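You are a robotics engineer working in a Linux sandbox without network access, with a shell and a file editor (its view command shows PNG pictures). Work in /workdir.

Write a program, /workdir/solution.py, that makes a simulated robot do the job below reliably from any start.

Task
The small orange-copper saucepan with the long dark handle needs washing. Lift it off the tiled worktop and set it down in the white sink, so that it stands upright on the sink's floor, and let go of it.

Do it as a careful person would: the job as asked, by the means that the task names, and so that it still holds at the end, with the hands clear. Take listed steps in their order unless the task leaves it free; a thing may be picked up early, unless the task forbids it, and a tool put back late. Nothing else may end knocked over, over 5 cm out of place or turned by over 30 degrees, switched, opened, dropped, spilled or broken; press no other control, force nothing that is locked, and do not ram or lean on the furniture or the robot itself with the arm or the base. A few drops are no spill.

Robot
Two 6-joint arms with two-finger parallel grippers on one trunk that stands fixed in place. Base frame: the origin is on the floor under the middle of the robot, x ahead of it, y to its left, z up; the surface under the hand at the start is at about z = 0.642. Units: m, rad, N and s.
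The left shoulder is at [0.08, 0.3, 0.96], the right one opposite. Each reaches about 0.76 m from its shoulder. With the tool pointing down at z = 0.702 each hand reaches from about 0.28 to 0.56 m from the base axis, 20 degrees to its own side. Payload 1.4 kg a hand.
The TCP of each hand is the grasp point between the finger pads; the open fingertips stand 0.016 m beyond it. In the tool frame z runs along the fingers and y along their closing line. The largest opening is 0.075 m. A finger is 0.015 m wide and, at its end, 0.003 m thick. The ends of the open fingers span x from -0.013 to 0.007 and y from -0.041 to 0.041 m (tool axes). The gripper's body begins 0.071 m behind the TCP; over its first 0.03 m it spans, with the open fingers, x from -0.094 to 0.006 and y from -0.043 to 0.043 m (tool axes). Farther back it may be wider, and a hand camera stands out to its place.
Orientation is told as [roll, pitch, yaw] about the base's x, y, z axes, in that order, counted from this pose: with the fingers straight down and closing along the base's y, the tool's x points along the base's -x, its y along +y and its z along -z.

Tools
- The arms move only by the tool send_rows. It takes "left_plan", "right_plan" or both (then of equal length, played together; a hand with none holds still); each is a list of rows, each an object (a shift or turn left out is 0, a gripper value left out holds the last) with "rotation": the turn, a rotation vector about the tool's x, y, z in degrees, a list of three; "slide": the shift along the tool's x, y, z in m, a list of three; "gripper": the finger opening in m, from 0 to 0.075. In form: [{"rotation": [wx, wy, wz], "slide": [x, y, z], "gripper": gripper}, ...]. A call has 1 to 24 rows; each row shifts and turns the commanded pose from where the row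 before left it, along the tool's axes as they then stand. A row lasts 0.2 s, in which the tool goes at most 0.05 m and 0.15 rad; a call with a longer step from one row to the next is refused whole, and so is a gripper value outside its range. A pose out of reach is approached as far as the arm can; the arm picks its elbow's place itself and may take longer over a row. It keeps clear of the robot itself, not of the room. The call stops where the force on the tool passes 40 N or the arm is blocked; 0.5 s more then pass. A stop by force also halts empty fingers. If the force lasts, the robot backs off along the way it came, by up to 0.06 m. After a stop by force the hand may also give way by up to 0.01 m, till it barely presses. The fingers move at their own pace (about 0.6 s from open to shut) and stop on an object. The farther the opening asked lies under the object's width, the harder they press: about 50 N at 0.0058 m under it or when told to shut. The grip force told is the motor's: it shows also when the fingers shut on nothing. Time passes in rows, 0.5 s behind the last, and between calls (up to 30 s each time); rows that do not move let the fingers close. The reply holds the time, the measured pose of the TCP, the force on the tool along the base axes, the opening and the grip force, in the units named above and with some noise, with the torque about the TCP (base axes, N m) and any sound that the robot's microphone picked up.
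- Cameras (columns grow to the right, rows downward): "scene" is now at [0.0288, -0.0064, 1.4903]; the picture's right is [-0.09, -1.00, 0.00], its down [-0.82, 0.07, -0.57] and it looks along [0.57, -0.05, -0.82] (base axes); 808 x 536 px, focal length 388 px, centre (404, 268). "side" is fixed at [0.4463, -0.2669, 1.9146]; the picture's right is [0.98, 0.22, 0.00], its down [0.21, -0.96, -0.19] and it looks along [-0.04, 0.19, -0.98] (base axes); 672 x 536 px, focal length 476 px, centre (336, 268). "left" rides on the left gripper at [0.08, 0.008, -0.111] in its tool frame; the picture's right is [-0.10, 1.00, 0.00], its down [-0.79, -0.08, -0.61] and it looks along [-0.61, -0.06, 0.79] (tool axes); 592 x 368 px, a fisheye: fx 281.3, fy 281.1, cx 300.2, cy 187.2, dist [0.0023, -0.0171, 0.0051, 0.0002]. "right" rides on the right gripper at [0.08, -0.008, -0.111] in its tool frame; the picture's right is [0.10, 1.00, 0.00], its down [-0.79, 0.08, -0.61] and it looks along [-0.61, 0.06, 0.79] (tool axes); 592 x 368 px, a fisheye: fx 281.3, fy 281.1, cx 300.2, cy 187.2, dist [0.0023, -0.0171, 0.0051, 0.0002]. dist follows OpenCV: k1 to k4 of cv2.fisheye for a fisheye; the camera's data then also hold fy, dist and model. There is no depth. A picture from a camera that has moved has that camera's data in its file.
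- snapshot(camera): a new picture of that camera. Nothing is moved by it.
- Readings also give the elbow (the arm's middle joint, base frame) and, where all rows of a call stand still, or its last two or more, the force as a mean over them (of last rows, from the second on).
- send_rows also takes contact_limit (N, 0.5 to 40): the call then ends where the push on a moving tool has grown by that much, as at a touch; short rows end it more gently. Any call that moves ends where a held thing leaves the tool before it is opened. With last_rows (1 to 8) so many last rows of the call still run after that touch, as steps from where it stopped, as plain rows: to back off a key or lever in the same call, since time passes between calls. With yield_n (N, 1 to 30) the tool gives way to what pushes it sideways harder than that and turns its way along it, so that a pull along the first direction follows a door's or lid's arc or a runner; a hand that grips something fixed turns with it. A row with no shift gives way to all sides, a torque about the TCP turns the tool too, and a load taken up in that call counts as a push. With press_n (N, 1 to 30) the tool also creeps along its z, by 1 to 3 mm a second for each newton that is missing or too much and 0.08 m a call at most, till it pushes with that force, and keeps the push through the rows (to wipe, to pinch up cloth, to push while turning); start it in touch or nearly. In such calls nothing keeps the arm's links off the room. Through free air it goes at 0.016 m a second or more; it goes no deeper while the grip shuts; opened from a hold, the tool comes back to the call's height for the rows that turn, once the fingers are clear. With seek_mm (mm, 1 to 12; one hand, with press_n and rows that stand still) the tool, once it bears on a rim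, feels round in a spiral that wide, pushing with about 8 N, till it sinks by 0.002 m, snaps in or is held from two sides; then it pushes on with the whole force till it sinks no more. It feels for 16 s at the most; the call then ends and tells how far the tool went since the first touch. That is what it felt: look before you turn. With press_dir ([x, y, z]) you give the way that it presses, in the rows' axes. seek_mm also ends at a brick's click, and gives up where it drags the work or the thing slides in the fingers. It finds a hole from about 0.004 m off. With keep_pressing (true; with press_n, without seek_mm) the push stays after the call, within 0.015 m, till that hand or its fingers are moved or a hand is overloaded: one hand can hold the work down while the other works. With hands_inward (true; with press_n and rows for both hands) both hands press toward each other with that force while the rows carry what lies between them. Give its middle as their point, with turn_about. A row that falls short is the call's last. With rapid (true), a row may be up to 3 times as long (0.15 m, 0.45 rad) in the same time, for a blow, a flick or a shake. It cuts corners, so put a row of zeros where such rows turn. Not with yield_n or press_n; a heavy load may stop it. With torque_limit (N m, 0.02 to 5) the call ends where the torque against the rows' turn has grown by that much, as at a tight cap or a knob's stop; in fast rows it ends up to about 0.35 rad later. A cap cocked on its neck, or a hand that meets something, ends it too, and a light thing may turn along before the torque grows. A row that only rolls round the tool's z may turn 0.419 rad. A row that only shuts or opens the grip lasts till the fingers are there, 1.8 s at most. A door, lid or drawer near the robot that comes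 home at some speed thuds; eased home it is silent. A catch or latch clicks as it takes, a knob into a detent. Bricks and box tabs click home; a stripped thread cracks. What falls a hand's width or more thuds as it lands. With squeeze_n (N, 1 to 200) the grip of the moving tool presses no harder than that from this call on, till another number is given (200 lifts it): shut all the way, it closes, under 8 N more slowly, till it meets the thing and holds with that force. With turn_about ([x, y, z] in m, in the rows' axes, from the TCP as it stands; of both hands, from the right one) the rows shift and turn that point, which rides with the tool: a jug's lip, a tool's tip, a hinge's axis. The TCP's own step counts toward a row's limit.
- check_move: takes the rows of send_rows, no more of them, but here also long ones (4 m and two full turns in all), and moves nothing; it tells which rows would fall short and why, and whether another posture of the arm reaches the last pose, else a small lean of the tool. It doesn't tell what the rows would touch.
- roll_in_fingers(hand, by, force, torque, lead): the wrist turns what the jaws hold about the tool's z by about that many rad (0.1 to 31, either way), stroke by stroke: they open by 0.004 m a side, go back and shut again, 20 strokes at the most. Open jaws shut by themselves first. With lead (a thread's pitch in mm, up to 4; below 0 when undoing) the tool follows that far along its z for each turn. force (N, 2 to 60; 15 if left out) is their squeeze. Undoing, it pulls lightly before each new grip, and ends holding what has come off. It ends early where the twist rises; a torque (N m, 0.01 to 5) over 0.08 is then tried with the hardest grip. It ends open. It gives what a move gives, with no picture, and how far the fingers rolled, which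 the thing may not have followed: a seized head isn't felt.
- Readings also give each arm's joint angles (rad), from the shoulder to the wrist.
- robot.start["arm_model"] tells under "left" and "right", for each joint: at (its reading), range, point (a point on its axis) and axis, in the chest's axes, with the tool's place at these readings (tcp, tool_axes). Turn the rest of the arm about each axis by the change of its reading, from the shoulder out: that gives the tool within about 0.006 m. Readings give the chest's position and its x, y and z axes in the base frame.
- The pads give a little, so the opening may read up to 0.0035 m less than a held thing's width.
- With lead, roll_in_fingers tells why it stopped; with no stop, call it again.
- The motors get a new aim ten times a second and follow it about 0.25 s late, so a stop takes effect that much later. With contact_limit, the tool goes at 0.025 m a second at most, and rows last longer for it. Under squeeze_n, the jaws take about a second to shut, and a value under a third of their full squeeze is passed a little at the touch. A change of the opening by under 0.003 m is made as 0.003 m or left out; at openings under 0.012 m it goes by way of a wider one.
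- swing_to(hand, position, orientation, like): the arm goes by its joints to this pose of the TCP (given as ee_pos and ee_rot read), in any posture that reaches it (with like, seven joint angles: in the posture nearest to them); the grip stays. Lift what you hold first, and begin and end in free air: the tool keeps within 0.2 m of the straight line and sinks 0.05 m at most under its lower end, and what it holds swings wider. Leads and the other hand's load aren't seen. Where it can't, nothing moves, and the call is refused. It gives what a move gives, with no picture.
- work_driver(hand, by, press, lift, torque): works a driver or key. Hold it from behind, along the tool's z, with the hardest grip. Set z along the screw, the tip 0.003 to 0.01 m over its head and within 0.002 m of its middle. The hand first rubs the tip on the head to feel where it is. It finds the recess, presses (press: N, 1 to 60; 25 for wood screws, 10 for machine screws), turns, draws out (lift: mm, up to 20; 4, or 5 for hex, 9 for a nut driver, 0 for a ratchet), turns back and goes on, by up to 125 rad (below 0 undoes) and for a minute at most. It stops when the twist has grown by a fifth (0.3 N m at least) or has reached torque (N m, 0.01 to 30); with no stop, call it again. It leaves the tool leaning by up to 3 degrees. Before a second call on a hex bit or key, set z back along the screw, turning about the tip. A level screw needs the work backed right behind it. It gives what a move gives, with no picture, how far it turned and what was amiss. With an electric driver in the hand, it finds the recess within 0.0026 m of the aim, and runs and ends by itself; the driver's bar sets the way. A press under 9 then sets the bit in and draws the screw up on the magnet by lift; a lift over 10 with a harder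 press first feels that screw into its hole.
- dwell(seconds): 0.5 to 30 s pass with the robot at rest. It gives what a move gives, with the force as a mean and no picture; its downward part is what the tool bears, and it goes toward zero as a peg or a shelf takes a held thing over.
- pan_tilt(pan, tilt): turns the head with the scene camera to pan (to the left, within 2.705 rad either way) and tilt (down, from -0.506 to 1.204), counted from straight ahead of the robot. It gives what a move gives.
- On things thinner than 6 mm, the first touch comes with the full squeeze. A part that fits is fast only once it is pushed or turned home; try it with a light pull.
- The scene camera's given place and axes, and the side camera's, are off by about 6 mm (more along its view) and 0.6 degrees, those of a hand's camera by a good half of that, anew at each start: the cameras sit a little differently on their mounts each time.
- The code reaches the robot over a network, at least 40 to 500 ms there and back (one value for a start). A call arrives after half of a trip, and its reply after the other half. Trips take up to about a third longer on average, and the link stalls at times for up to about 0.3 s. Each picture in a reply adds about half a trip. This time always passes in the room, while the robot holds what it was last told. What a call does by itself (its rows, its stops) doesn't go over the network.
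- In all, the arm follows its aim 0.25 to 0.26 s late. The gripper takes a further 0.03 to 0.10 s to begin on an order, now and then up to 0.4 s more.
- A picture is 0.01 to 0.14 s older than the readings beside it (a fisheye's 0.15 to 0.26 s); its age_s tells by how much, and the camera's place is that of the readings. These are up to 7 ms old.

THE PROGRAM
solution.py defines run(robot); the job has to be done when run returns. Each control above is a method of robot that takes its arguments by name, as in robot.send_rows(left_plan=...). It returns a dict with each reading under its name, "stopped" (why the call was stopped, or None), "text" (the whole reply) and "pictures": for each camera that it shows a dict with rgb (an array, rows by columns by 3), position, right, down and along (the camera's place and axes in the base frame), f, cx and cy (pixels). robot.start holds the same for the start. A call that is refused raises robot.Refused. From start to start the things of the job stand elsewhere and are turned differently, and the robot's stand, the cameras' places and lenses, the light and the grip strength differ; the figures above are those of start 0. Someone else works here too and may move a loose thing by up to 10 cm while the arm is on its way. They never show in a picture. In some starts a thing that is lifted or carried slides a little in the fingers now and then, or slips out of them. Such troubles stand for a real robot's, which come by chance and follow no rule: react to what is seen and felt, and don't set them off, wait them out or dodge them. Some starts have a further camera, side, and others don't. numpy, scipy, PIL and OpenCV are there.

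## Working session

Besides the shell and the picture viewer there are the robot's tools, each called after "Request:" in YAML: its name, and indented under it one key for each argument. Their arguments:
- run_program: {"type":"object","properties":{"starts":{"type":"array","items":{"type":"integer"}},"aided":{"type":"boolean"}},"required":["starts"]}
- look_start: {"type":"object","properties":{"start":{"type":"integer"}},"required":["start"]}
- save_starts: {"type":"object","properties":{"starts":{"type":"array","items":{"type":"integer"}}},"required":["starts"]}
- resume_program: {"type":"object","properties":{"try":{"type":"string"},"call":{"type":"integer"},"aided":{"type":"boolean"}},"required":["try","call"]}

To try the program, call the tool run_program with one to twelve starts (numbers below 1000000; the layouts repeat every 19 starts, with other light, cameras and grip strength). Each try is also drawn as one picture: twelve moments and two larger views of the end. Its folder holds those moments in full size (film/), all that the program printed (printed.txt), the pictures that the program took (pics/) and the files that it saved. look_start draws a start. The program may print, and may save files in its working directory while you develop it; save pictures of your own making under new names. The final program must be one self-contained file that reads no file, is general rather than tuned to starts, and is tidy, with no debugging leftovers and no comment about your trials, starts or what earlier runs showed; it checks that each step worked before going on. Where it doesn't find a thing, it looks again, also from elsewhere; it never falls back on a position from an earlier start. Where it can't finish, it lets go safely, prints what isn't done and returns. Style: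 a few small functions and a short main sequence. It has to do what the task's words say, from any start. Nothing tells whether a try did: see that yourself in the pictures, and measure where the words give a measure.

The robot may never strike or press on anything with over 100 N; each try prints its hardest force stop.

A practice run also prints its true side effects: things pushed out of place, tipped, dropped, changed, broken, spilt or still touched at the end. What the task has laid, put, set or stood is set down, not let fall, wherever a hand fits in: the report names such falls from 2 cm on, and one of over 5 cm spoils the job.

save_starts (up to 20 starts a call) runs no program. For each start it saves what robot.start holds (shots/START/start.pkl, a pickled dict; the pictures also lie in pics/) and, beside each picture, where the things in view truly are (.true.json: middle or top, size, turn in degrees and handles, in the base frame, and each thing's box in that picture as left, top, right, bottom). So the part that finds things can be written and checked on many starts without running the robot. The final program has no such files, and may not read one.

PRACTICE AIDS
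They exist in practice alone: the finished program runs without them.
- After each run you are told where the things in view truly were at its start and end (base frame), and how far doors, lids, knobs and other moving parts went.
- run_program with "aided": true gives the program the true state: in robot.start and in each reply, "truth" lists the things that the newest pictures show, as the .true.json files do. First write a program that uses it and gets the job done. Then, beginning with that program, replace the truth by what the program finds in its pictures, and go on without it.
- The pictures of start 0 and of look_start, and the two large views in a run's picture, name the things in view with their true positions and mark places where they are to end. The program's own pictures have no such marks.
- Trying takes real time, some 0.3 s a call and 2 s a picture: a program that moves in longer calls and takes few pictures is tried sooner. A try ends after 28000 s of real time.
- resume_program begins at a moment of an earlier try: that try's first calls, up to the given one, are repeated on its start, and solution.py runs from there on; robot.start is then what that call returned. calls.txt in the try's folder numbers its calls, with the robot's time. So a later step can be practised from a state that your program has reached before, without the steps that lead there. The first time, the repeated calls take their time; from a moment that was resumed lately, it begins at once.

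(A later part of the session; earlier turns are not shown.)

```bash
cd /workdir; cat solution.py
```

```text
"""Put the copper saucepan into the sink.

The pan is pinched by its wall, close to its weight, so that it hangs level.
Where no single arm reaches both the pan and the sink's floor, the left one first
sets it on the worktop's corner beside the sink, and the right one takes it from there.

A pan or the sink is placed by (x, y, direction); a hand by (x, y, z, yaw, lean).
"""
from collections import namedtuple
from contextlib import suppress
from functools import cache, partial
from itertools import product

import cv2
import numpy as np
from scipy.spatial.transform import Rotation

# The kitchen, with the middle of the sink as the origin of x and y.
WORKTOP_Z, SINK_FLOOR_Z, APRON_Z = 0.86, 0.642, 0.62
SINK_OUTER = np.array([0.22, 0.355])  # half of its depth and width
SAFE = np.array([-0.14, 0.41])  # the pan is lifted this far in, clear of the worktop's edges
CORNER = np.array([[-0.14, 0.415], [-0.08, 0.44]])  # between these the pan changes hands
COUNTER = np.array([  # boxes: lowest and highest corner
    [[-0.23, -2, 0], [-0.188, 2, 0.86]], [[0.188, -2, 0], [0.5, 2, 0.86]],
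    [[-0.23, 0.324, 0], [0.5, 2, 0.86]], [[-0.23, -2, 0], [0.5, -0.324, 0.86]]])
FITTINGS = np.array([
    [[0.02, 0.665, 0], [0.5, 2, 1.06]], [[-0.01, 0.73, 0], [0.5, 0.77, 1.04]],  # appliances
    [[0.07, -0.02, 1.09], [0.5, 0.02, 1.35]], [[0.24, -0.13, 0], [0.5, 0.2, 1.0]],  # tap
    [[-0.12, -2, 0], [0.5, -0.44, 1.02]], [[0.4, -2, 0], [0.5, 2, 2]]])  # dish rack, wall

# The pan. Its handle is given by (distance from the pan's axis, height).
PAN_RADIUS, WALL_RADIUS, PAN_HEIGHT = 0.07, 0.0665, 0.078
HANDLE = np.array([[0.075, 0.067], [0.11, 0.086], [0.24, 0.104]])
# Brightness and redness of its surroundings, outer wall, inner wall and floor.
LOOKS = np.array([[0, 0], [-0.35, 0.6], [-0.8, 0], [-0.2, -0.25]])

# The robot. The hand is covered by balls (x, y, z, radius) in the tool frame.
ARM_BASE = {"left": np.array([0.06, 0.3, 0.96]), "right": np.array([0.06, -0.3, 0.96])}
UPPER_ARM, FOREARM, WRIST_LINK = 0.264, 0.2523, 0.0738
WRIST_IN_TOOL = np.array([-0.044, 0, -0.1665])
HAND_BALLS = np.array(
    [[x, s * y, z, r] for s in (1, -1) for x, y, z, r in
     [(-0.005, 0.04, -0.01, 0.012), (-0.02, 0.048, -0.055, 0.024), (-0.065, 0.05, -0.08, 0.028)]]
    + [[-0.044, 0, -0.095, 0.05], [-0.044, 0, -0.16, 0.042],
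       [0.04, 0, -0.12, 0.014], [0.085, 0, -0.115, 0.024]])
AJAR, OPEN = 0.022, 0.075
EMPTY, THICKEST = 0.001, 0.014  # between these openings the fingers hold the pan's wall
FOLDED = (0.27, 1.06, 0.0, 0.5)  # distance, z, yaw and lean of a hand that is drawn in
LOOKOUT = (0.36, 1.03, 0.0, 0.15)  # the same of a hand that looks round
HEAD_POSES = [(0.0, 0.95), (-0.35, 1.05), (0.4, 0.9)]

# Gripping and carrying.
LEANS, UPRIGHT_LEAN = np.radians([15, 25, 35, 45, 52]), np.radians(27)
GRIP_DEPTH = 0.042  # from the pan's rim to the TCP, along the fingers
MOST_SLIDE = 0.018  # a pan that has sunk farther in the fingers is gripped anew
HOVER = 0.095  # height of the open hand over its gripping place
LIFT = 0.045  # height of the carried pan over the worktop
CLEAR_Z = 0.99  # from this height on a hand passes over the pan
CARRY_PACE = 0.04
SAG_GROWTH = 1.3  # a load's sag grows with the reach, by this factor at the most
EASED = 0.75  # this part of the sag, with the joints' friction, holds a load at rest
AMPLE, ENOUGH, LEAST = 0.045, 0.025, 0.005  # clearances
ATTEMPTS = 12

# Seeing.
PLAIN = 0.5  # the score from which a thing counts as seen
MOST_TILT = np.radians(15)  # of an upright pan, the camera's own error included

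Grip = namedtuple("Grip", "hand side lean turn")
Plan = namedtuple("Plan", "margin grip goal floor")


# ---------------------------------------------------------------- geometry

def wrap(angle):
    return (angle + np.pi) % (2 * np.pi) - np.pi


def vector(*parts):
    return np.stack(np.broadcast_arrays(*parts), -1).astype(float)


def unit(vectors):
    return vectors / (np.linalg.norm(vectors, axis=-1, keepdims=True) + 1e-12)


def grid(*axes):
    return np.array(list(product(*axes)), float)


def turned(points, angle):
    x, y, z = np.moveaxis(points, -1, 0)
    return vector(x * np.cos(angle) - y * np.sin(angle), x * np.sin(angle) + y * np.cos(angle), z)


def to_base(place, points):
    """Points given in the frame of a pan or the sink, in the base frame."""
    place = place[..., None, :]
    return turned(points, place[..., 2]) + place * [1, 1, 0]


def to_local(place, points):
    return turned(points[..., :3] - place * [1, 1, 0], -place[2])


def tool_axes(poses):
    """Rotation matrices of hand poses; a positive lean points the fingers outward."""
    yaw, lean = poses[..., 3], poses[..., 4]
    x = vector(-np.cos(yaw) * np.cos(lean), -np.sin(yaw) * np.cos(lean), -np.sin(lean))
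    y = vector(-np.sin(yaw), np.cos(yaw), 0)
    return np.stack([x, y, np.cross(x, y)], -1)


def above(poses, height):
    return poses + [0, 0, height, 0, 0]


def grip_pose(grip, pans, bottom):
    """The hand's pose that holds a pan whose bottom is at the given height."""
    yaw = pans[..., 2] + grip.turn
    out = grip.side * WALL_RADIUS
    return vector(pans[..., 0] - out * np.sin(yaw), pans[..., 1] + out * np.cos(yaw),
                  bottom + PAN_HEIGHT - GRIP_DEPTH * np.cos(grip.lean), yaw, grip.lean)


def held_pan(grip, poses):
    """The pan's place when the hand holds it at these poses."""
    yaw, out = poses[..., 3], grip.side * WALL_RADIUS
    return vector(poses[..., 0] + out * np.sin(yaw), poses[..., 1] - out * np.cos(yaw),
                  yaw - grip.turn)


def hover_pose(poses, part=1.0):
    """The pose from which the open hand goes to a grip, or a part of the way there."""
    back = 0.6 * HOVER * np.tan(poses[..., 4])
    yaw = poses[..., 3]
    return poses + part * vector(-back * np.cos(yaw), -back * np.sin(yaw), HOVER, 0, 0)


def to_polar(hand, pose):
    """A pose as (bearing, distance, z, yaw from the bearing, lean) about the arm's base."""
    dx, dy = pose[:2] - ARM_BASE[hand][:2]
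    bearing = np.arctan2(dy, dx)
    return np.array([bearing, np.hypot(dx, dy), pose[2], wrap(pose[3] - bearing), pose[4]])


def from_polar(hand, polar):
    bearing, distance, z, yaw, lean = np.moveaxis(np.asarray(polar), -1, 0)
    x, y, _ = ARM_BASE[hand]
    return vector(x + distance * np.cos(bearing), y + distance * np.sin(bearing),
                  z, bearing + yaw, lean)


def arc(hand, start, end, steps):
    """The poses on the way from start to end, swinging about the arm's base."""
    return from_polar(hand, np.linspace(to_polar(hand, start), to_polar(hand, end), steps + 1)[1:])


# ---------------------------------------------------------------- planning

def clearance(sink, balls, boxes):
    """Least distance between a set of balls and the boxes."""
    points = to_local(sink, balls)[..., None, :]
    beyond = np.maximum(boxes[:, 0] - points, points - boxes[:, 1])
    distance = np.linalg.norm(np.maximum(beyond, 0), axis=-1).min(-1)
    return (distance - balls[..., 3]).min(-1)


def with_radius(points, radius):
    return vector(*np.moveaxis(points, -1, 0), radius)


def hand_balls(poses):
    offsets = np.einsum("...ij,nj->...ni", tool_axes(poses), HAND_BALLS[:, :3])
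    return with_radius(poses[..., None, :3] + offsets, HAND_BALLS[:, 3])


def handle_points(count):
    along = np.linspace(HANDLE[0, 0], HANDLE[-1, 0], count)
    return vector(along, 0, np.interp(along, *HANDLE.T))


def pan_balls(pans, bottom):
    """One ball for the pan's body, then those of its handle."""
    points = np.vstack([[0, 0, PAN_HEIGHT / 2], handle_points(9)]) + [0, 0, bottom]
    return with_radius(to_base(pans, points), np.r_[PAN_RADIUS, np.full(9, 0.008)])


def solve_arm(hand, poses):
    """Margin to the ends of the arm's reach, and balls round its wrist and forearm."""
    axes, up = tool_axes(poses), np.array([0, 0, 1.0])
    wrist = poses[..., :3] + axes @ WRIST_IN_TOOL - ARM_BASE[hand]
    out = wrist * [1, 1, 0] / np.linalg.norm(wrist[..., :2], axis=-1, keepdims=True)
    pitch = np.arctan2((axes[..., 2] * out).sum(-1), axes[..., 2, 2]) % (2 * np.pi)
    sin, cos = np.sin(pitch)[..., None], np.cos(pitch)[..., None]
    motor = sin * up - cos * out
    roll = np.arctan2((motor * axes[..., 1]).sum(-1), -(motor * axes[..., 0]).sum(-1))
    knuckle = wrist - WRIST_LINK * (sin * out + cos * up)
    far, high = (knuckle * out).sum(-1) - 0.02, knuckle[..., 2]
    span = np.hypot(far, high)
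    cosine = (span ** 2 + FOREARM ** 2 - UPPER_ARM ** 2) / (2 * span * FOREARM)
    forearm = np.arctan2(far, high) + np.arccos(np.clip(cosine, -1, 1))
    bend = pitch - forearm - 0.2404
    margin = np.min([2 * (UPPER_ARM + FOREARM - 0.003 - span), span - 0.14,
                     0.4 * (1.536 - abs(bend)), 0.2 * (2.059 - abs(roll))], 0)
    along = np.sin(forearm)[..., None] * out + np.cos(forearm)[..., None] * up
    points = np.stack([wrist + 0.06 * motor, knuckle, knuckle - 0.08 * along,
                       knuckle - 0.16 * along], -2)
    return margin, with_radius(points + ARM_BASE[hand], 0.042)


def within_reach(hand, pose):
    """The pose, drawn in a little if the arm cannot reach it."""
    poses = from_polar(hand, to_polar(hand, pose) - vector(0, np.arange(0, 0.08, 0.005), 0, 0, 0))
    return poses[np.argmax(solve_arm(hand, poses)[0] > LEAST)]


def arm_margin(hand, poses, sink):
    reach, balls = solve_arm(hand, poses)
    balls = np.concatenate([balls, hand_balls(poses)], -2)
    return np.minimum(reach, clearance(sink, balls, np.vstack([COUNTER, FITTINGS])))


def handle_margin(grip):
    """How far the hand stays from the pan's handle on its way to this grip."""
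    pan = np.zeros(3)
    pose = grip_pose(grip, pan, 0)
    hand = np.vstack([hand_balls(hover_pose(pose, part)) for part in (0, 0.25, 0.5, 1)])[:, None]
    handle = pan_balls(pan, 0)[1:]
    distance = np.linalg.norm(hand[..., :3] - handle[:, :3], axis=-1)
    return (distance - hand[..., 3] - handle[:, 3]).min()


def raised_pose(grip, pans, floor, sink):
    """The hand's pose with the pan just lifted off the worktop, or over its place in the sink."""
    if floor < WORKTOP_Z:
        return grip_pose(grip, pans, WORKTOP_Z + LIFT)
    poses = hover_pose(grip_pose(grip, pans, WORKTOP_Z), LIFT / HOVER)
    inward = turned(np.maximum([*SAFE, 0] - to_local(sink, held_pan(grip, poses)), 0), sink[2])
    return poses + vector(inward[..., 0], inward[..., 1], 0, 0, 0)


def station_margin(grip, pans, floor, sink):
    """Margin for taking up or setting down the pan at each of these places."""
    over, low = raised_pose(grip, pans, floor, sink), grip_pose(grip, pans, floor)
    poses = [over, low, hover_pose(low)]
    if floor < WORKTOP_Z:
        poses += [(over + low) / 2, above(hover_pose(low), 0.1)]
    return arm_margin(grip.hand, np.array(poses), sink).min(0)


def carry_margin(grip, pan, goal, floor, sink):
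    """Margin on the way from the pan's place to the goal."""
    way = arc(grip.hand, raised_pose(grip, pan, WORKTOP_Z, sink),
              raised_pose(grip, goal, floor, sink), 12)
    pans = held_pan(grip, way)
    load = clearance(sink, pan_balls(pans, WORKTOP_Z + LIFT), FITTINGS).min()
    at_start = clearance(sink, pan_balls(pan, WORKTOP_Z), FITTINGS)
    edge = to_local(sink, pans)[:, 0].min() - SAFE[0] + AMPLE
    return min(arm_margin(grip.hand, way, sink).min(), load + max(0, AMPLE - at_start), edge)


def awkwardness(grip):
    """The hold is best with upright fingers and the handle's weight in line with them."""
    return 0.02 * abs(grip.lean - UPRIGHT_LEAN) + 0.012 * abs(np.cos(grip.turn))


def worth(plan):
    return plan.margin - awkwardness(plan.grip) if plan else -1


class Planner:
    """Finds the grip and the goal that keep the most room all the way."""

    def __init__(self, sink):
        self.sink = sink
        turns = np.radians(np.arange(-180, 180, 10))
        grips = sorted(map(Grip._make, product(ARM_BASE, (1, -1), LEANS, turns)), key=awkwardness)
        self.grips = {grip: margin for grip in grips if (margin := handle_margin(grip)) > LEAST}
        self.floor = self.floor_places(turns)
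        self.corner = self.corner_places(turns)

    def floor_places(self, turns):
        """Places on the sink's floor, rated by their room to the walls and by nearness."""
        local = grid(np.linspace(-0.06, 0.06, 7), np.linspace(0.21, -0.18, 14), turns)
        places = to_base(self.sink, local) + [0, 0, self.sink[2]]
        balls = pan_balls(places, SINK_FLOOR_Z)
        margin = np.min([clearance(self.sink, balls[:, :1], COUNTER),
                         0.4 * clearance(self.sink, balls[:, 1:], COUNTER),
                         AMPLE - 0.05 * (0.18 - local[:, 1])], 0)
        return places[margin > ENOUGH], margin[margin > ENOUGH]

    def corner_places(self, turns):
        """Places on the worktop's corner, with the worth of the right arm's way on from there."""
        near = to_base(self.sink, vector(*CORNER.T, 0))[0]
        stretch = np.linalg.norm((near - ARM_BASE["right"])[:2])
        x, y = (np.interp(stretch, [0.52, 0.58], ends[::-1]) for ends in CORNER.T)
        places = to_base(self.sink, vector(x, y, turns)) + [0, 0, self.sink[2]]
        return places, np.array([worth(self.best("right", pan, SINK_FLOOR_Z)) for pan in places])

    @cache
    def goals(self, grip, floor):
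        """The few best places at which this grip sets the pan down, with their margins."""
        places, margin = self.floor if floor < WORKTOP_Z else self.corner
        near = solve_arm(grip.hand, raised_pose(grip, places, floor, self.sink))[0] > LEAST
        places = places[near]
        margin = np.minimum(margin[near], station_margin(grip, places, floor, self.sink))
        return [(places[k], margin[k]) for k in np.argsort(-margin)[:8]]

    def best(self, hand, pan, floor):
        """This hand's best plan from the pan's place to the given floor, or None."""
        best = None
        for grip in (g for g in self.grips if g.hand == hand):
            pick = min(self.grips[grip], station_margin(grip, pan, WORKTOP_Z, self.sink), AMPLE)
            if pick < LEAST or pick - awkwardness(grip) <= worth(best):
                continue
            for goal, place in self.goals(grip, floor):
                carry = carry_margin(grip, pan, goal, floor, self.sink)
                plan = Plan(min(pick, place, carry), grip, goal, floor)
                if plan.margin > LEAST and worth(plan) > worth(best):
                    best = plan
                if carry >= min(pick, place):
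                    break
        return best

    def choose(self, pan, detours):
        """Straight into the sink, unless the corner is safer; each detour has to gain more."""
        direct = max((self.best(hand, pan, SINK_FLOOR_Z) for hand in ARM_BASE), key=worth)
        if worth(direct) >= ENOUGH:
            return direct
        corner, gain = self.best("left", pan, WORKTOP_Z), LEAST + 0.01 * max(detours - 1, 0)
        return corner if corner and corner.margin > worth(direct) + gain else direct
< truncated lines 333-403 >
...-1) / flat
    squared = nearest ** 2 - ((eye[..., :2] ** 2).sum(-1) - WALL_RADIUS ** 2) / flat
    half = np.sqrt(np.maximum(squared, 0))
    enters, leaves = eye[..., 2] + rays[..., 2] * np.maximum([nearest - half, nearest + half], 0)
    return np.select([(squared < 0) | (enters < 0.005), enters < PAN_HEIGHT,
                      leaves > PAN_HEIGHT, leaves > 0.005], [0, 1, 0, 2], 3)


def pan_score(view, bodies, size):
    """How well the picture matches pans given by the middle of the bottom and two small tilts.

    A square of size x size rays is cast at each pan. Wherever two of them meet different
    parts of it, the picture should change between them the way those parts' looks do.
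    """
    turns = Rotation.from_rotvec(vector(*bodies[:, 3:].T, 0)).as_matrix()
    sight = (bodies[:, :3] + turns[..., 2] * PAN_HEIGHT / 2 - view.eye)[:, None, None]
    across = unit(np.cross(sight, view.camera["down"]))
    spread = np.linspace(-0.115, 0.115, size)[:, None]
    rays = sight + spread[:, None] * across + spread * unit(np.cross(sight, across))
    eye = ((view.eye - bodies[:, :3])[:, None] @ turns)[:, None]
    seen, due = view.at(view.eye + rays), LOOKS[pan_parts(eye, rays @ turns[:, None])]
    total = count = 0
    for lag, axis in product((1, size // 10), (1, 2)):
        both = np.swapaxes([seen, due], 2, axis + 1)
        change, expected = both[:, :, lag:] - both[:, :, :-lag]
        agreement = np.tanh(3 * (change * unit(expected)).sum(-1))
        total += np.nansum(agreement, (1, 2)) / lag
        count += (expected.any(-1) * np.where(np.isnan(agreement), 0.3, 1)).sum((1, 2)) / lag
    return total / np.maximum(count, 1)


def fit_body(view, places):
    """The middle of the pan's bottom, if it is seen upright at or near one of these places."""
    bodies = np.pad(places, [(0, 0), (0, 2)])
    start = bodies[pan_score(view, bodies, 20).argmax()]
    body, score = climb(partial(pan_score, view, size=30), start, [0.005] * 3 + [0.05] * 2)
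    if score < PLAIN or np.hypot(*body[3:]) > MOST_TILT:
        return None
    return body[:3] + Rotation.from_rotvec([*body[3:], 0]).apply([0, 0, 0.05]) - [0, 0, 0.05]


def fit_handle(view, body):
    """The direction in which a dark rod leaves the pan's body, or None."""
    pans = vector(*body[:2], np.radians(np.arange(-180, 180, 1.5)))
    rod, left, right = (view.at(to_base(pans, handle_points(18)[1:] + [0, side, body[2]]))
                        for side in (0, 0.017, -0.017))
    darker = np.minimum((left - rod).sum(-1), (right - rod).sum(-1))
    scores = np.nan_to_num(np.tanh(darker / 0.4)).mean(-1)
    return pans[scores.argmax(), 2] if scores.max() > PLAIN else None


# ---------------------------------------------------------------- moving

class Trouble(Exception):
    """A step did not work as planned."""


def persistent(step):
    """Where the arm is stopped in this step, it goes on from there, twice at the most."""
    def tries(arm):
        for _ in range(2):
            with suppress(Trouble):
                return step(arm)
        return step(arm)
    return tries


class Arm:
    """One arm. Its command is the pose aimed at plus an allowance for its sag under a load."""

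    def __init__(self, robot, hand):
        self.robot, self.hand, self.reply = robot, hand, robot.start
        self.reset()

    def read(self, name):
        return self.reply[f"{self.hand}_{name}"]

    def view(self):
        return View(self.robot.snapshot(camera=self.hand)["pictures"][self.hand])

    def measured(self):
        """The hand's pose and its axes, as read."""
        turn = Rotation.from_euler("xyz", self.read("ee_rot"))
        yaw, pitch, _ = turn.as_euler("ZYX")
        return np.r_[self.read("ee_pos"), yaw, -pitch], turn.as_matrix() @ np.diag([-1, 1, -1])

    def reset(self):
        """Aim at where the hand is. Its roll, which a pose cannot hold, becomes the allowance."""
        self.aim, axes = self.measured()
        roll = Rotation.from_matrix(tool_axes(self.aim).T @ axes).as_rotvec()
        self.command, self.allowance = (self.aim[:3], axes), np.r_[0, 0, 0, roll]

    def error(self):
        return self.measured()[0][:3] - self.aim[:3]

    def sag(self):
        """The shift and turn, in tool axes, from where the hand is to its command."""
        pose, axes = self.measured()
        turn = Rotation.from_matrix(axes.T @ self.command[1]).as_rotvec()
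        return np.r_[(self.command[0] - pose[:3]) @ axes, turn]

    def holds_wall(self):
        return EMPTY < self.read("finger_gap") < THICKEST

    def send(self, rows):
        """Play the rows; tells whether all of them were reached."""
        try:
            self.reply = self.robot.send_rows(**{f"{self.hand}_plan": rows})
        except self.robot.Refused as refusal:
            self.reset()
            raise Trouble(refusal) from None
        reached = not self.reply["stopped"] and "out of reach" not in self.reply["text"]
        if not reached:
            self.reset()
        if self.reply["stopped"]:
            raise Trouble(self.reply["stopped"])
        return reached

    def commands(self, pose, allowance, steps):
        way = np.vstack([self.aim, arc(self.hand, self.aim, pose, steps)])
        extra, axes = np.linspace(self.allowance, allowance, steps + 1), tool_axes(way)
        return (way[:, :3] + np.einsum("nij,nj->ni", axes, extra[:, :3]),
                axes @ Rotation.from_rotvec(extra[:, 3:]).as_matrix())

    def rows_to(self, pose, allowance, pace):
        points, axes = self.commands(pose, allowance, 20)
        turns = Rotation.from_matrix(axes[:-1].transpose(0, 2, 1) @ axes[1:]).magnitude()
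        length = 20 * max(np.linalg.norm(np.diff(points, axis=0), axis=1).max(), 0.29 * turns.max())
        points, axes = self.commands(pose, allowance, int(length / pace) + 1)
        rows = []
        for point, frame in zip(points[1:], axes[1:]):
            last_point, last_frame = self.command
            slide = (point - last_point) @ last_frame
            turn = Rotation.from_matrix(last_frame.T @ frame).as_rotvec(degrees=True)
            rows.append({"slide": slide.tolist(), "rotation": turn.tolist()})
            self.command = point, frame
        self.aim, self.allowance = pose, allowance
        return rows

    def move(self, *poses, pace=0.03, loaded=False):
        """Swing through the poses by about pace (m) a row; with a load, ease off at the end."""
        sag, reach, rows = loaded * self.sag() / EASED, to_polar(self.hand, self.aim)[1], []
        for pose in (within_reach(self.hand, pose) for pose in poses):
            growth = min(to_polar(self.hand, pose)[1] / reach, SAG_GROWTH)
            rows += self.rows_to(pose, growth * sag, pace)
        if loaded:
            rows += self.rows_to(self.aim, EASED * self.allowance, 0.015)
        reached = all(self.send(rows[first:first + 24]) for first in range(0, len(rows), 24))
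        if not reached and np.linalg.norm(self.aim[:3] - poses[-1][:3]) > 0.04:
            raise Trouble(f"the {self.hand} arm fell short")

    def rise(self, height):
        self.move(above(self.aim, height), pace=0.012)

    def fingers(self, opening):
        self.send([{"gripper": opening}, {}, {}])

    @persistent
    def release(self):
        """Ease the fingers off the pan's wall and the hand off its rim before opening wide."""
        if self.holds_wall():
            self.fingers(AJAR)
            self.rise(0.02)
        if self.read("finger_gap") > EMPTY:
            self.fingers(OPEN)

    def swing(self, bearing):
        """Draw the hand in, high over the worktop, and turn it to this bearing."""
        now = to_polar(self.hand, self.aim)[0]
        self.move(from_polar(self.hand, [now, *FOLDED]), from_polar(self.hand, [bearing, *FOLDED]))

    @persistent
    def park(self):
        """Rise clear of the pan, then go aside, out of the head camera's view."""
        if self.aim[2] < CLEAR_Z:
            self.move(np.r_[self.aim[:2], CLEAR_Z, self.aim[3], max(self.aim[4], 0.35)], pace=0.02)
        self.swing(np.sign(ARM_BASE[self.hand][1]) * 1.15)
        self.fingers(OPEN)
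        self.reset()


# ---------------------------------------------------------------- the job

def views(robot, arms):
    """Views of the worktop and the sink from one place after another."""
    for pan, tilt in HEAD_POSES:
        robot.pan_tilt(pan=pan, tilt=tilt)
        yield View(robot.snapshot(camera="scene")["pictures"]["scene"])
    for arm, bearing in product(arms.values(), (-0.25, 0.3)):
        arm.swing(bearing)
        arm.move(from_polar(arm.hand, [bearing, *LOOKOUT]))
        view = arm.view()
        arm.park()
        yield view


def find_sink(robot, arms):
    for view in views(robot, arms):
        if (sink := fit_sink(view)) is not None:
            return sink
    raise Trouble("the sink was not found")


def find_pan(robot, arms, sink):
    """The pan's place, and the height of the worktop or sink floor that it stands on."""
    places = to_base(sink, np.vstack([
        grid(np.arange(-0.24, 0.3, 0.012), np.arange(0.33, 1.0, 0.012), [WORKTOP_Z]),
        grid(np.arange(-0.12, 0.13, 0.012), np.arange(-0.26, 0.27, 0.012), [SINK_FLOOR_Z])]))
    for view in views(robot, arms):
        body = fit_body(view, places)
        for floor in (WORKTOP_Z, SINK_FLOOR_Z):
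            if body is not None and abs(body[2] - floor) < 0.05:
                sight = body - view.eye
                body = view.eye + sight * (floor - view.eye[2]) / sight[2]
                if (direction := fit_handle(view, body)) is not None:
                    return np.r_[body[:2], direction], floor
    raise Trouble("it was not seen standing upright anywhere")


def pinch(arm):
    """Shut the fingers on the pan's wall; if the rim jams them at their roots, grip higher."""
    arm.fingers(0)
    if arm.read("finger_gap") > THICKEST:
        arm.fingers(OPEN)
        arm.rise(0.02)
        arm.fingers(0)
    if not arm.holds_wall():
        raise Trouble("the fingers missed the pan's wall")


def take_hold(arm, grip, pan):
    """Bring the fingers astride the pan's wall, steered by the hand's camera, and pinch it."""
    body = np.r_[pan[:2], WORKTOP_Z]
    arm.swing(to_polar(arm.hand, grip_pose(grip, pan, WORKTOP_Z))[0])
    for part, leeway in ((1, 0.05), (1, 0.015), (0.1, 0.025)):
        arm.move(hover_pose(grip_pose(grip, pan, body[2]), part), pace=0.015 if part < 1 else 0.03)
        expected, around = body, np.linspace(-leeway, leeway, 9)
        body = fit_body(arm.view(), expected + grid(around, around, around))
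        if body is None or np.linalg.norm((body - expected)[:2]) > leeway:
            raise Trouble("the pan is not where it was")
        pan = np.r_[body[:2], pan[2]]
    lag = np.r_[np.clip(arm.error(), -0.01, 0.01), 0, 0]
    arm.move(grip_pose(grip, pan, body[2]) - lag, pace=0.012)
    pinch(arm)


def lift(arm, raised):
    """Raise the hand, allowing more and more for its sag, until the pan hangs free."""
    arm.move(arc(arm.hand, arm.aim, raised, 2)[0], pace=0.015)
    for _ in range(4):
        arm.move(raised, pace=0.015, loaded=True)
        if not arm.holds_wall():
            raise Trouble("the pan slipped out")
        if arm.error()[2] > -0.008:
            return


def check_hold(arm, grip):
    """The hand's camera has to show the pan level and deep in the fingers."""
    pose, beside = arm.measured()[0], np.linspace(-0.016, 0.016, 5)
    due = np.r_[held_pan(grip, pose)[:2], pose[2] - grip_pose(grip, np.zeros(3), 0)[2]]
    body = fit_body(arm.view(), due + grid(beside, beside, np.linspace(-0.048, 0.016, 9)))
    if body is None or body[2] < due[2] - MOST_SLIDE:
        raise Trouble("the pan slid in the fingers")


def lower_until_borne(arm):
    """Lower the held pan until something takes its weight off the arm."""
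    arm.move(arm.aim, pace=0.012)
    while arm.holds_wall() and arm.error()[2] < 0.004 and arm.aim[2] > SINK_FLOOR_Z - 0.02:
        arm.rise(-0.008)
    if arm.error()[2] > 0.012:
        arm.rise(arm.error()[2] - 0.006)


def set_down(arm, raised, low):
    """Carry the pan over its place and down, slowing toward the end, until it rests there."""
    descent = (above(low, height) for height in (LIFT, 0.025, 0.01))
    try:
        arm.move(raised, *descent, pace=CARRY_PACE, loaded=True)
    except Trouble:
        if np.linalg.norm((arm.aim - low)[:3]) > 0.05:
            raise
    arm.move(low, pace=0.012)
    lower_until_borne(arm)
    if not arm.holds_wall():
        raise Trouble("the pan left the fingers")
    if arm.aim[2] > low[2] + 0.05:
        raise Trouble("the pan is caught on something")


def let_go(arm):
    """Open the fingers once the pan rests, and take the hand away."""
    if arm.holds_wall():
        with suppress(Trouble):
            lower_until_borne(arm)
    arm.release()
    if arm.aim[2] < CLEAR_Z:
        with suppress(Trouble):
            arm.move(hover_pose(arm.aim, 0.8), pace=0.015)
    arm.park()


def transfer(arm, plan, pan, sink):
    """Take the pan from the worktop to the plan's goal; if the way is barred, put it back."""
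    grip = plan.grip
    take_hold(arm, grip, pan)
    taken = arm.measured()[0]
    offset = (taken - grip_pose(grip, pan, WORKTOP_Z))[:3]
    raised = raised_pose(grip, pan, WORKTOP_Z, sink) + np.r_[offset, 0, 0]
    lift(arm, raised)
    check_hold(arm, grip)
    try:
        set_down(arm, above(raised_pose(grip, plan.goal, plan.floor, sink), offset[2]),
                 above(grip_pose(grip, plan.goal, plan.floor), offset[2]))
    except Trouble:
        if arm.holds_wall():
            lift(arm, above(arm.aim, raised[2] - arm.aim[2]))
            set_down(arm, raised, taken)
        raise


def put_pan_in_sink(robot, arms):
    for arm in arms.values():
        arm.park()
    sink = find_sink(robot, arms)
    planner, detours, placed_on = Planner(sink), 0, WORKTOP_Z
    for attempts_left in reversed(range(ATTEMPTS + 1)):
        pan, floor = find_pan(robot, arms, sink)
        if floor == placed_on == SINK_FLOOR_Z:
            return
        if floor == SINK_FLOOR_Z:
            raise Trouble("it slipped in, and stands upright there")
        plan = planner.choose(pan, detours)
        if plan is None or not attempts_left:
            raise Trouble("no safe way to carry it was found")
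        arm = arms[plan.grip.hand]
        try:
            transfer(arm, plan, pan, sink)
            detours, placed_on = detours + 1, plan.floor
        except Trouble as trouble:
            print(f"Starting afresh: {trouble}.")
            del planner.grips[plan.grip]
        let_go(arm)


def run(robot):
    arms = {hand: Arm(robot, hand) for hand in ARM_BASE}
    try:
        put_pan_in_sink(robot, arms)
        print("The saucepan stands upright in the sink.")
    except (Trouble, robot.Refused) as trouble:
        print(f"Not done: the saucepan was not set down in the sink ({trouble}).")
```

```bash
cd /workdir; sed -n 330,405p solution.py; echo ......; tail -n 22 solution.py
```

```text
            return direct
        corner, gain = self.best("left", pan, WORKTOP_Z), LEAST + 0.01 * max(detours - 1, 0)
        return corner if corner and corner.margin > worth(direct) + gain else direct


# ---------------------------------------------------------------- seeing

class View:
    """A picture as two maps, brightness and redness, that can be read at points in the room."""

    def __init__(self, picture):
        self.camera, self.eye = picture, np.asarray(picture["position"])
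        smooth = cv2.GaussianBlur(picture["rgb"], (0, 0), 0.8)
        red, green, blue = np.log(smooth + 8.0).transpose(2, 0, 1)
        self.maps = vector((red + green) / 2, red - 0.7 * green - 0.3 * blue)

    def at(self, points):
        """The maps' values at these points; NaN outside the picture."""
        camera, (rows, columns) = self.camera, self.maps.shape[:2]
        x, y, z = ((points - self.eye) @ camera[axis] for axis in ("right", "down", "along"))
        if camera.get("model") == "fisheye":
            off = np.hypot(x, y) + 1e-9
            angle = np.minimum(np.arctan2(off, z), 1.5)
            scale = camera["f"] * angle * np.polyval([*camera["dist"][::-1], 1], angle ** 2) / off
        else:
            scale = camera["f"] / np.maximum(z, 1e-3)
        column, row = np.rint([camera["cx"] + scale * x, camera["cy"] + scale * y]).astype(int)
        inside = (row >= 0) & (row < rows) & (column >= 0) & (column < columns)
        return np.where(inside[..., None], self.maps[row * inside, column * inside], np.nan)


def climb(score, start, steps):
    """The best-scoring place near the start, and its score."""
    moves = np.vstack([0 * start, grid(*[(-1, 0, 1)] * len(start))]) * steps
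    for scale in (1, 0.5, 0.25):
        for _ in range(6):
            scores = score(start + scale * moves)
            start = start + scale * moves[scores.argmax()]
            if scores.argmax() == 0:
                break
    return start, scores.max()


def sink_score(view, sinks, gap):
    """How much paler the sink is than what lies to its left and right, behind and under it.

    A fourth number lifts each sink, which takes up a part of the camera's error.
    """
    along, shades = np.linspace(-0.85, 0.85, 30), []
    for out in (-gap, gap):
        x, y = SINK_OUTER + out
        outline = np.vstack([
            vector(along * x, y, WORKTOP_Z), vector(along * x, -y, WORKTOP_Z),
            vector(x, along * y, WORKTOP_Z), vector(-SINK_OUTER[0], along * y, APRON_Z - 2 * out)])
        shades.append(view.at(to_base(sinks[:, :3], outline) + vector(0, 0, sinks[:, 3:])))
    paler = np.nan_to_num(np.tanh((shades[0] - shades[1]) @ [1, -10]))
    sides = paler.reshape(len(sinks), 4, -1).mean(-1)
    return (sides.mean(-1) + sides.min(-1)) / 2


def fit_sink(view):
    """The sink's place, or None."""
    sinks = grid(np.arange(0.35, 0.8, 0.015), np.arange(-0.65, 0.15, 0.015),
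                 np.linspace(-0.3, 0.3, 13), [0])
    sink = sinks[sink_score(view, sinks, 0.016).argmax()]
    for gap in (0.012, 0.006):
        sink, score = climb(partial(sink_score, view, gap=gap), sink, [0.01, 0.01, 0.02, 0.01])
    return sink[:3] if score > PLAIN else None


def pan_parts(eye, rays):
    """What each ray meets, in the pan's frame: 0 nothing, 1 outer wall, 2 inner wall, 3 floor."""
    flat = (rays[..., :2] ** 2).sum(-1) + 1e-12
    nearest = -(eye[..., :2] * rays[..., :2]).sum(-1) / flat
    squared = nearest ** 2 - ((eye[..., :2] ** 2).sum(-1) - WALL_RADIUS ** 2) / flat
    half = np.sqrt(np.maximum(squared, 0))
......
        if floor == SINK_FLOOR_Z:
            raise Trouble("it slipped in, and stands upright there")
        plan = planner.choose(pan, detours)
        if plan is None or not attempts_left:
            raise Trouble("no safe way to carry it was found")
        arm = arms[plan.grip.hand]
        try:
            transfer(arm, plan, pan, sink)
            detours, placed_on = detours + 1, plan.floor
        except Trouble as trouble:
            print(f"Starting afresh: {trouble}.")
            del planner.grips[plan.grip]
        let_go(arm)


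def run(robot):
    arms = {hand: Arm(robot, hand) for hand in ARM_BASE}
    try:
        put_pan_in_sink(robot, arms)
        print("The saucepan stands upright in the sink.")
    except (Trouble, robot.Refused) as trouble:
        print(f"Not done: the saucepan was not set down in the sink ({trouble}).")
```

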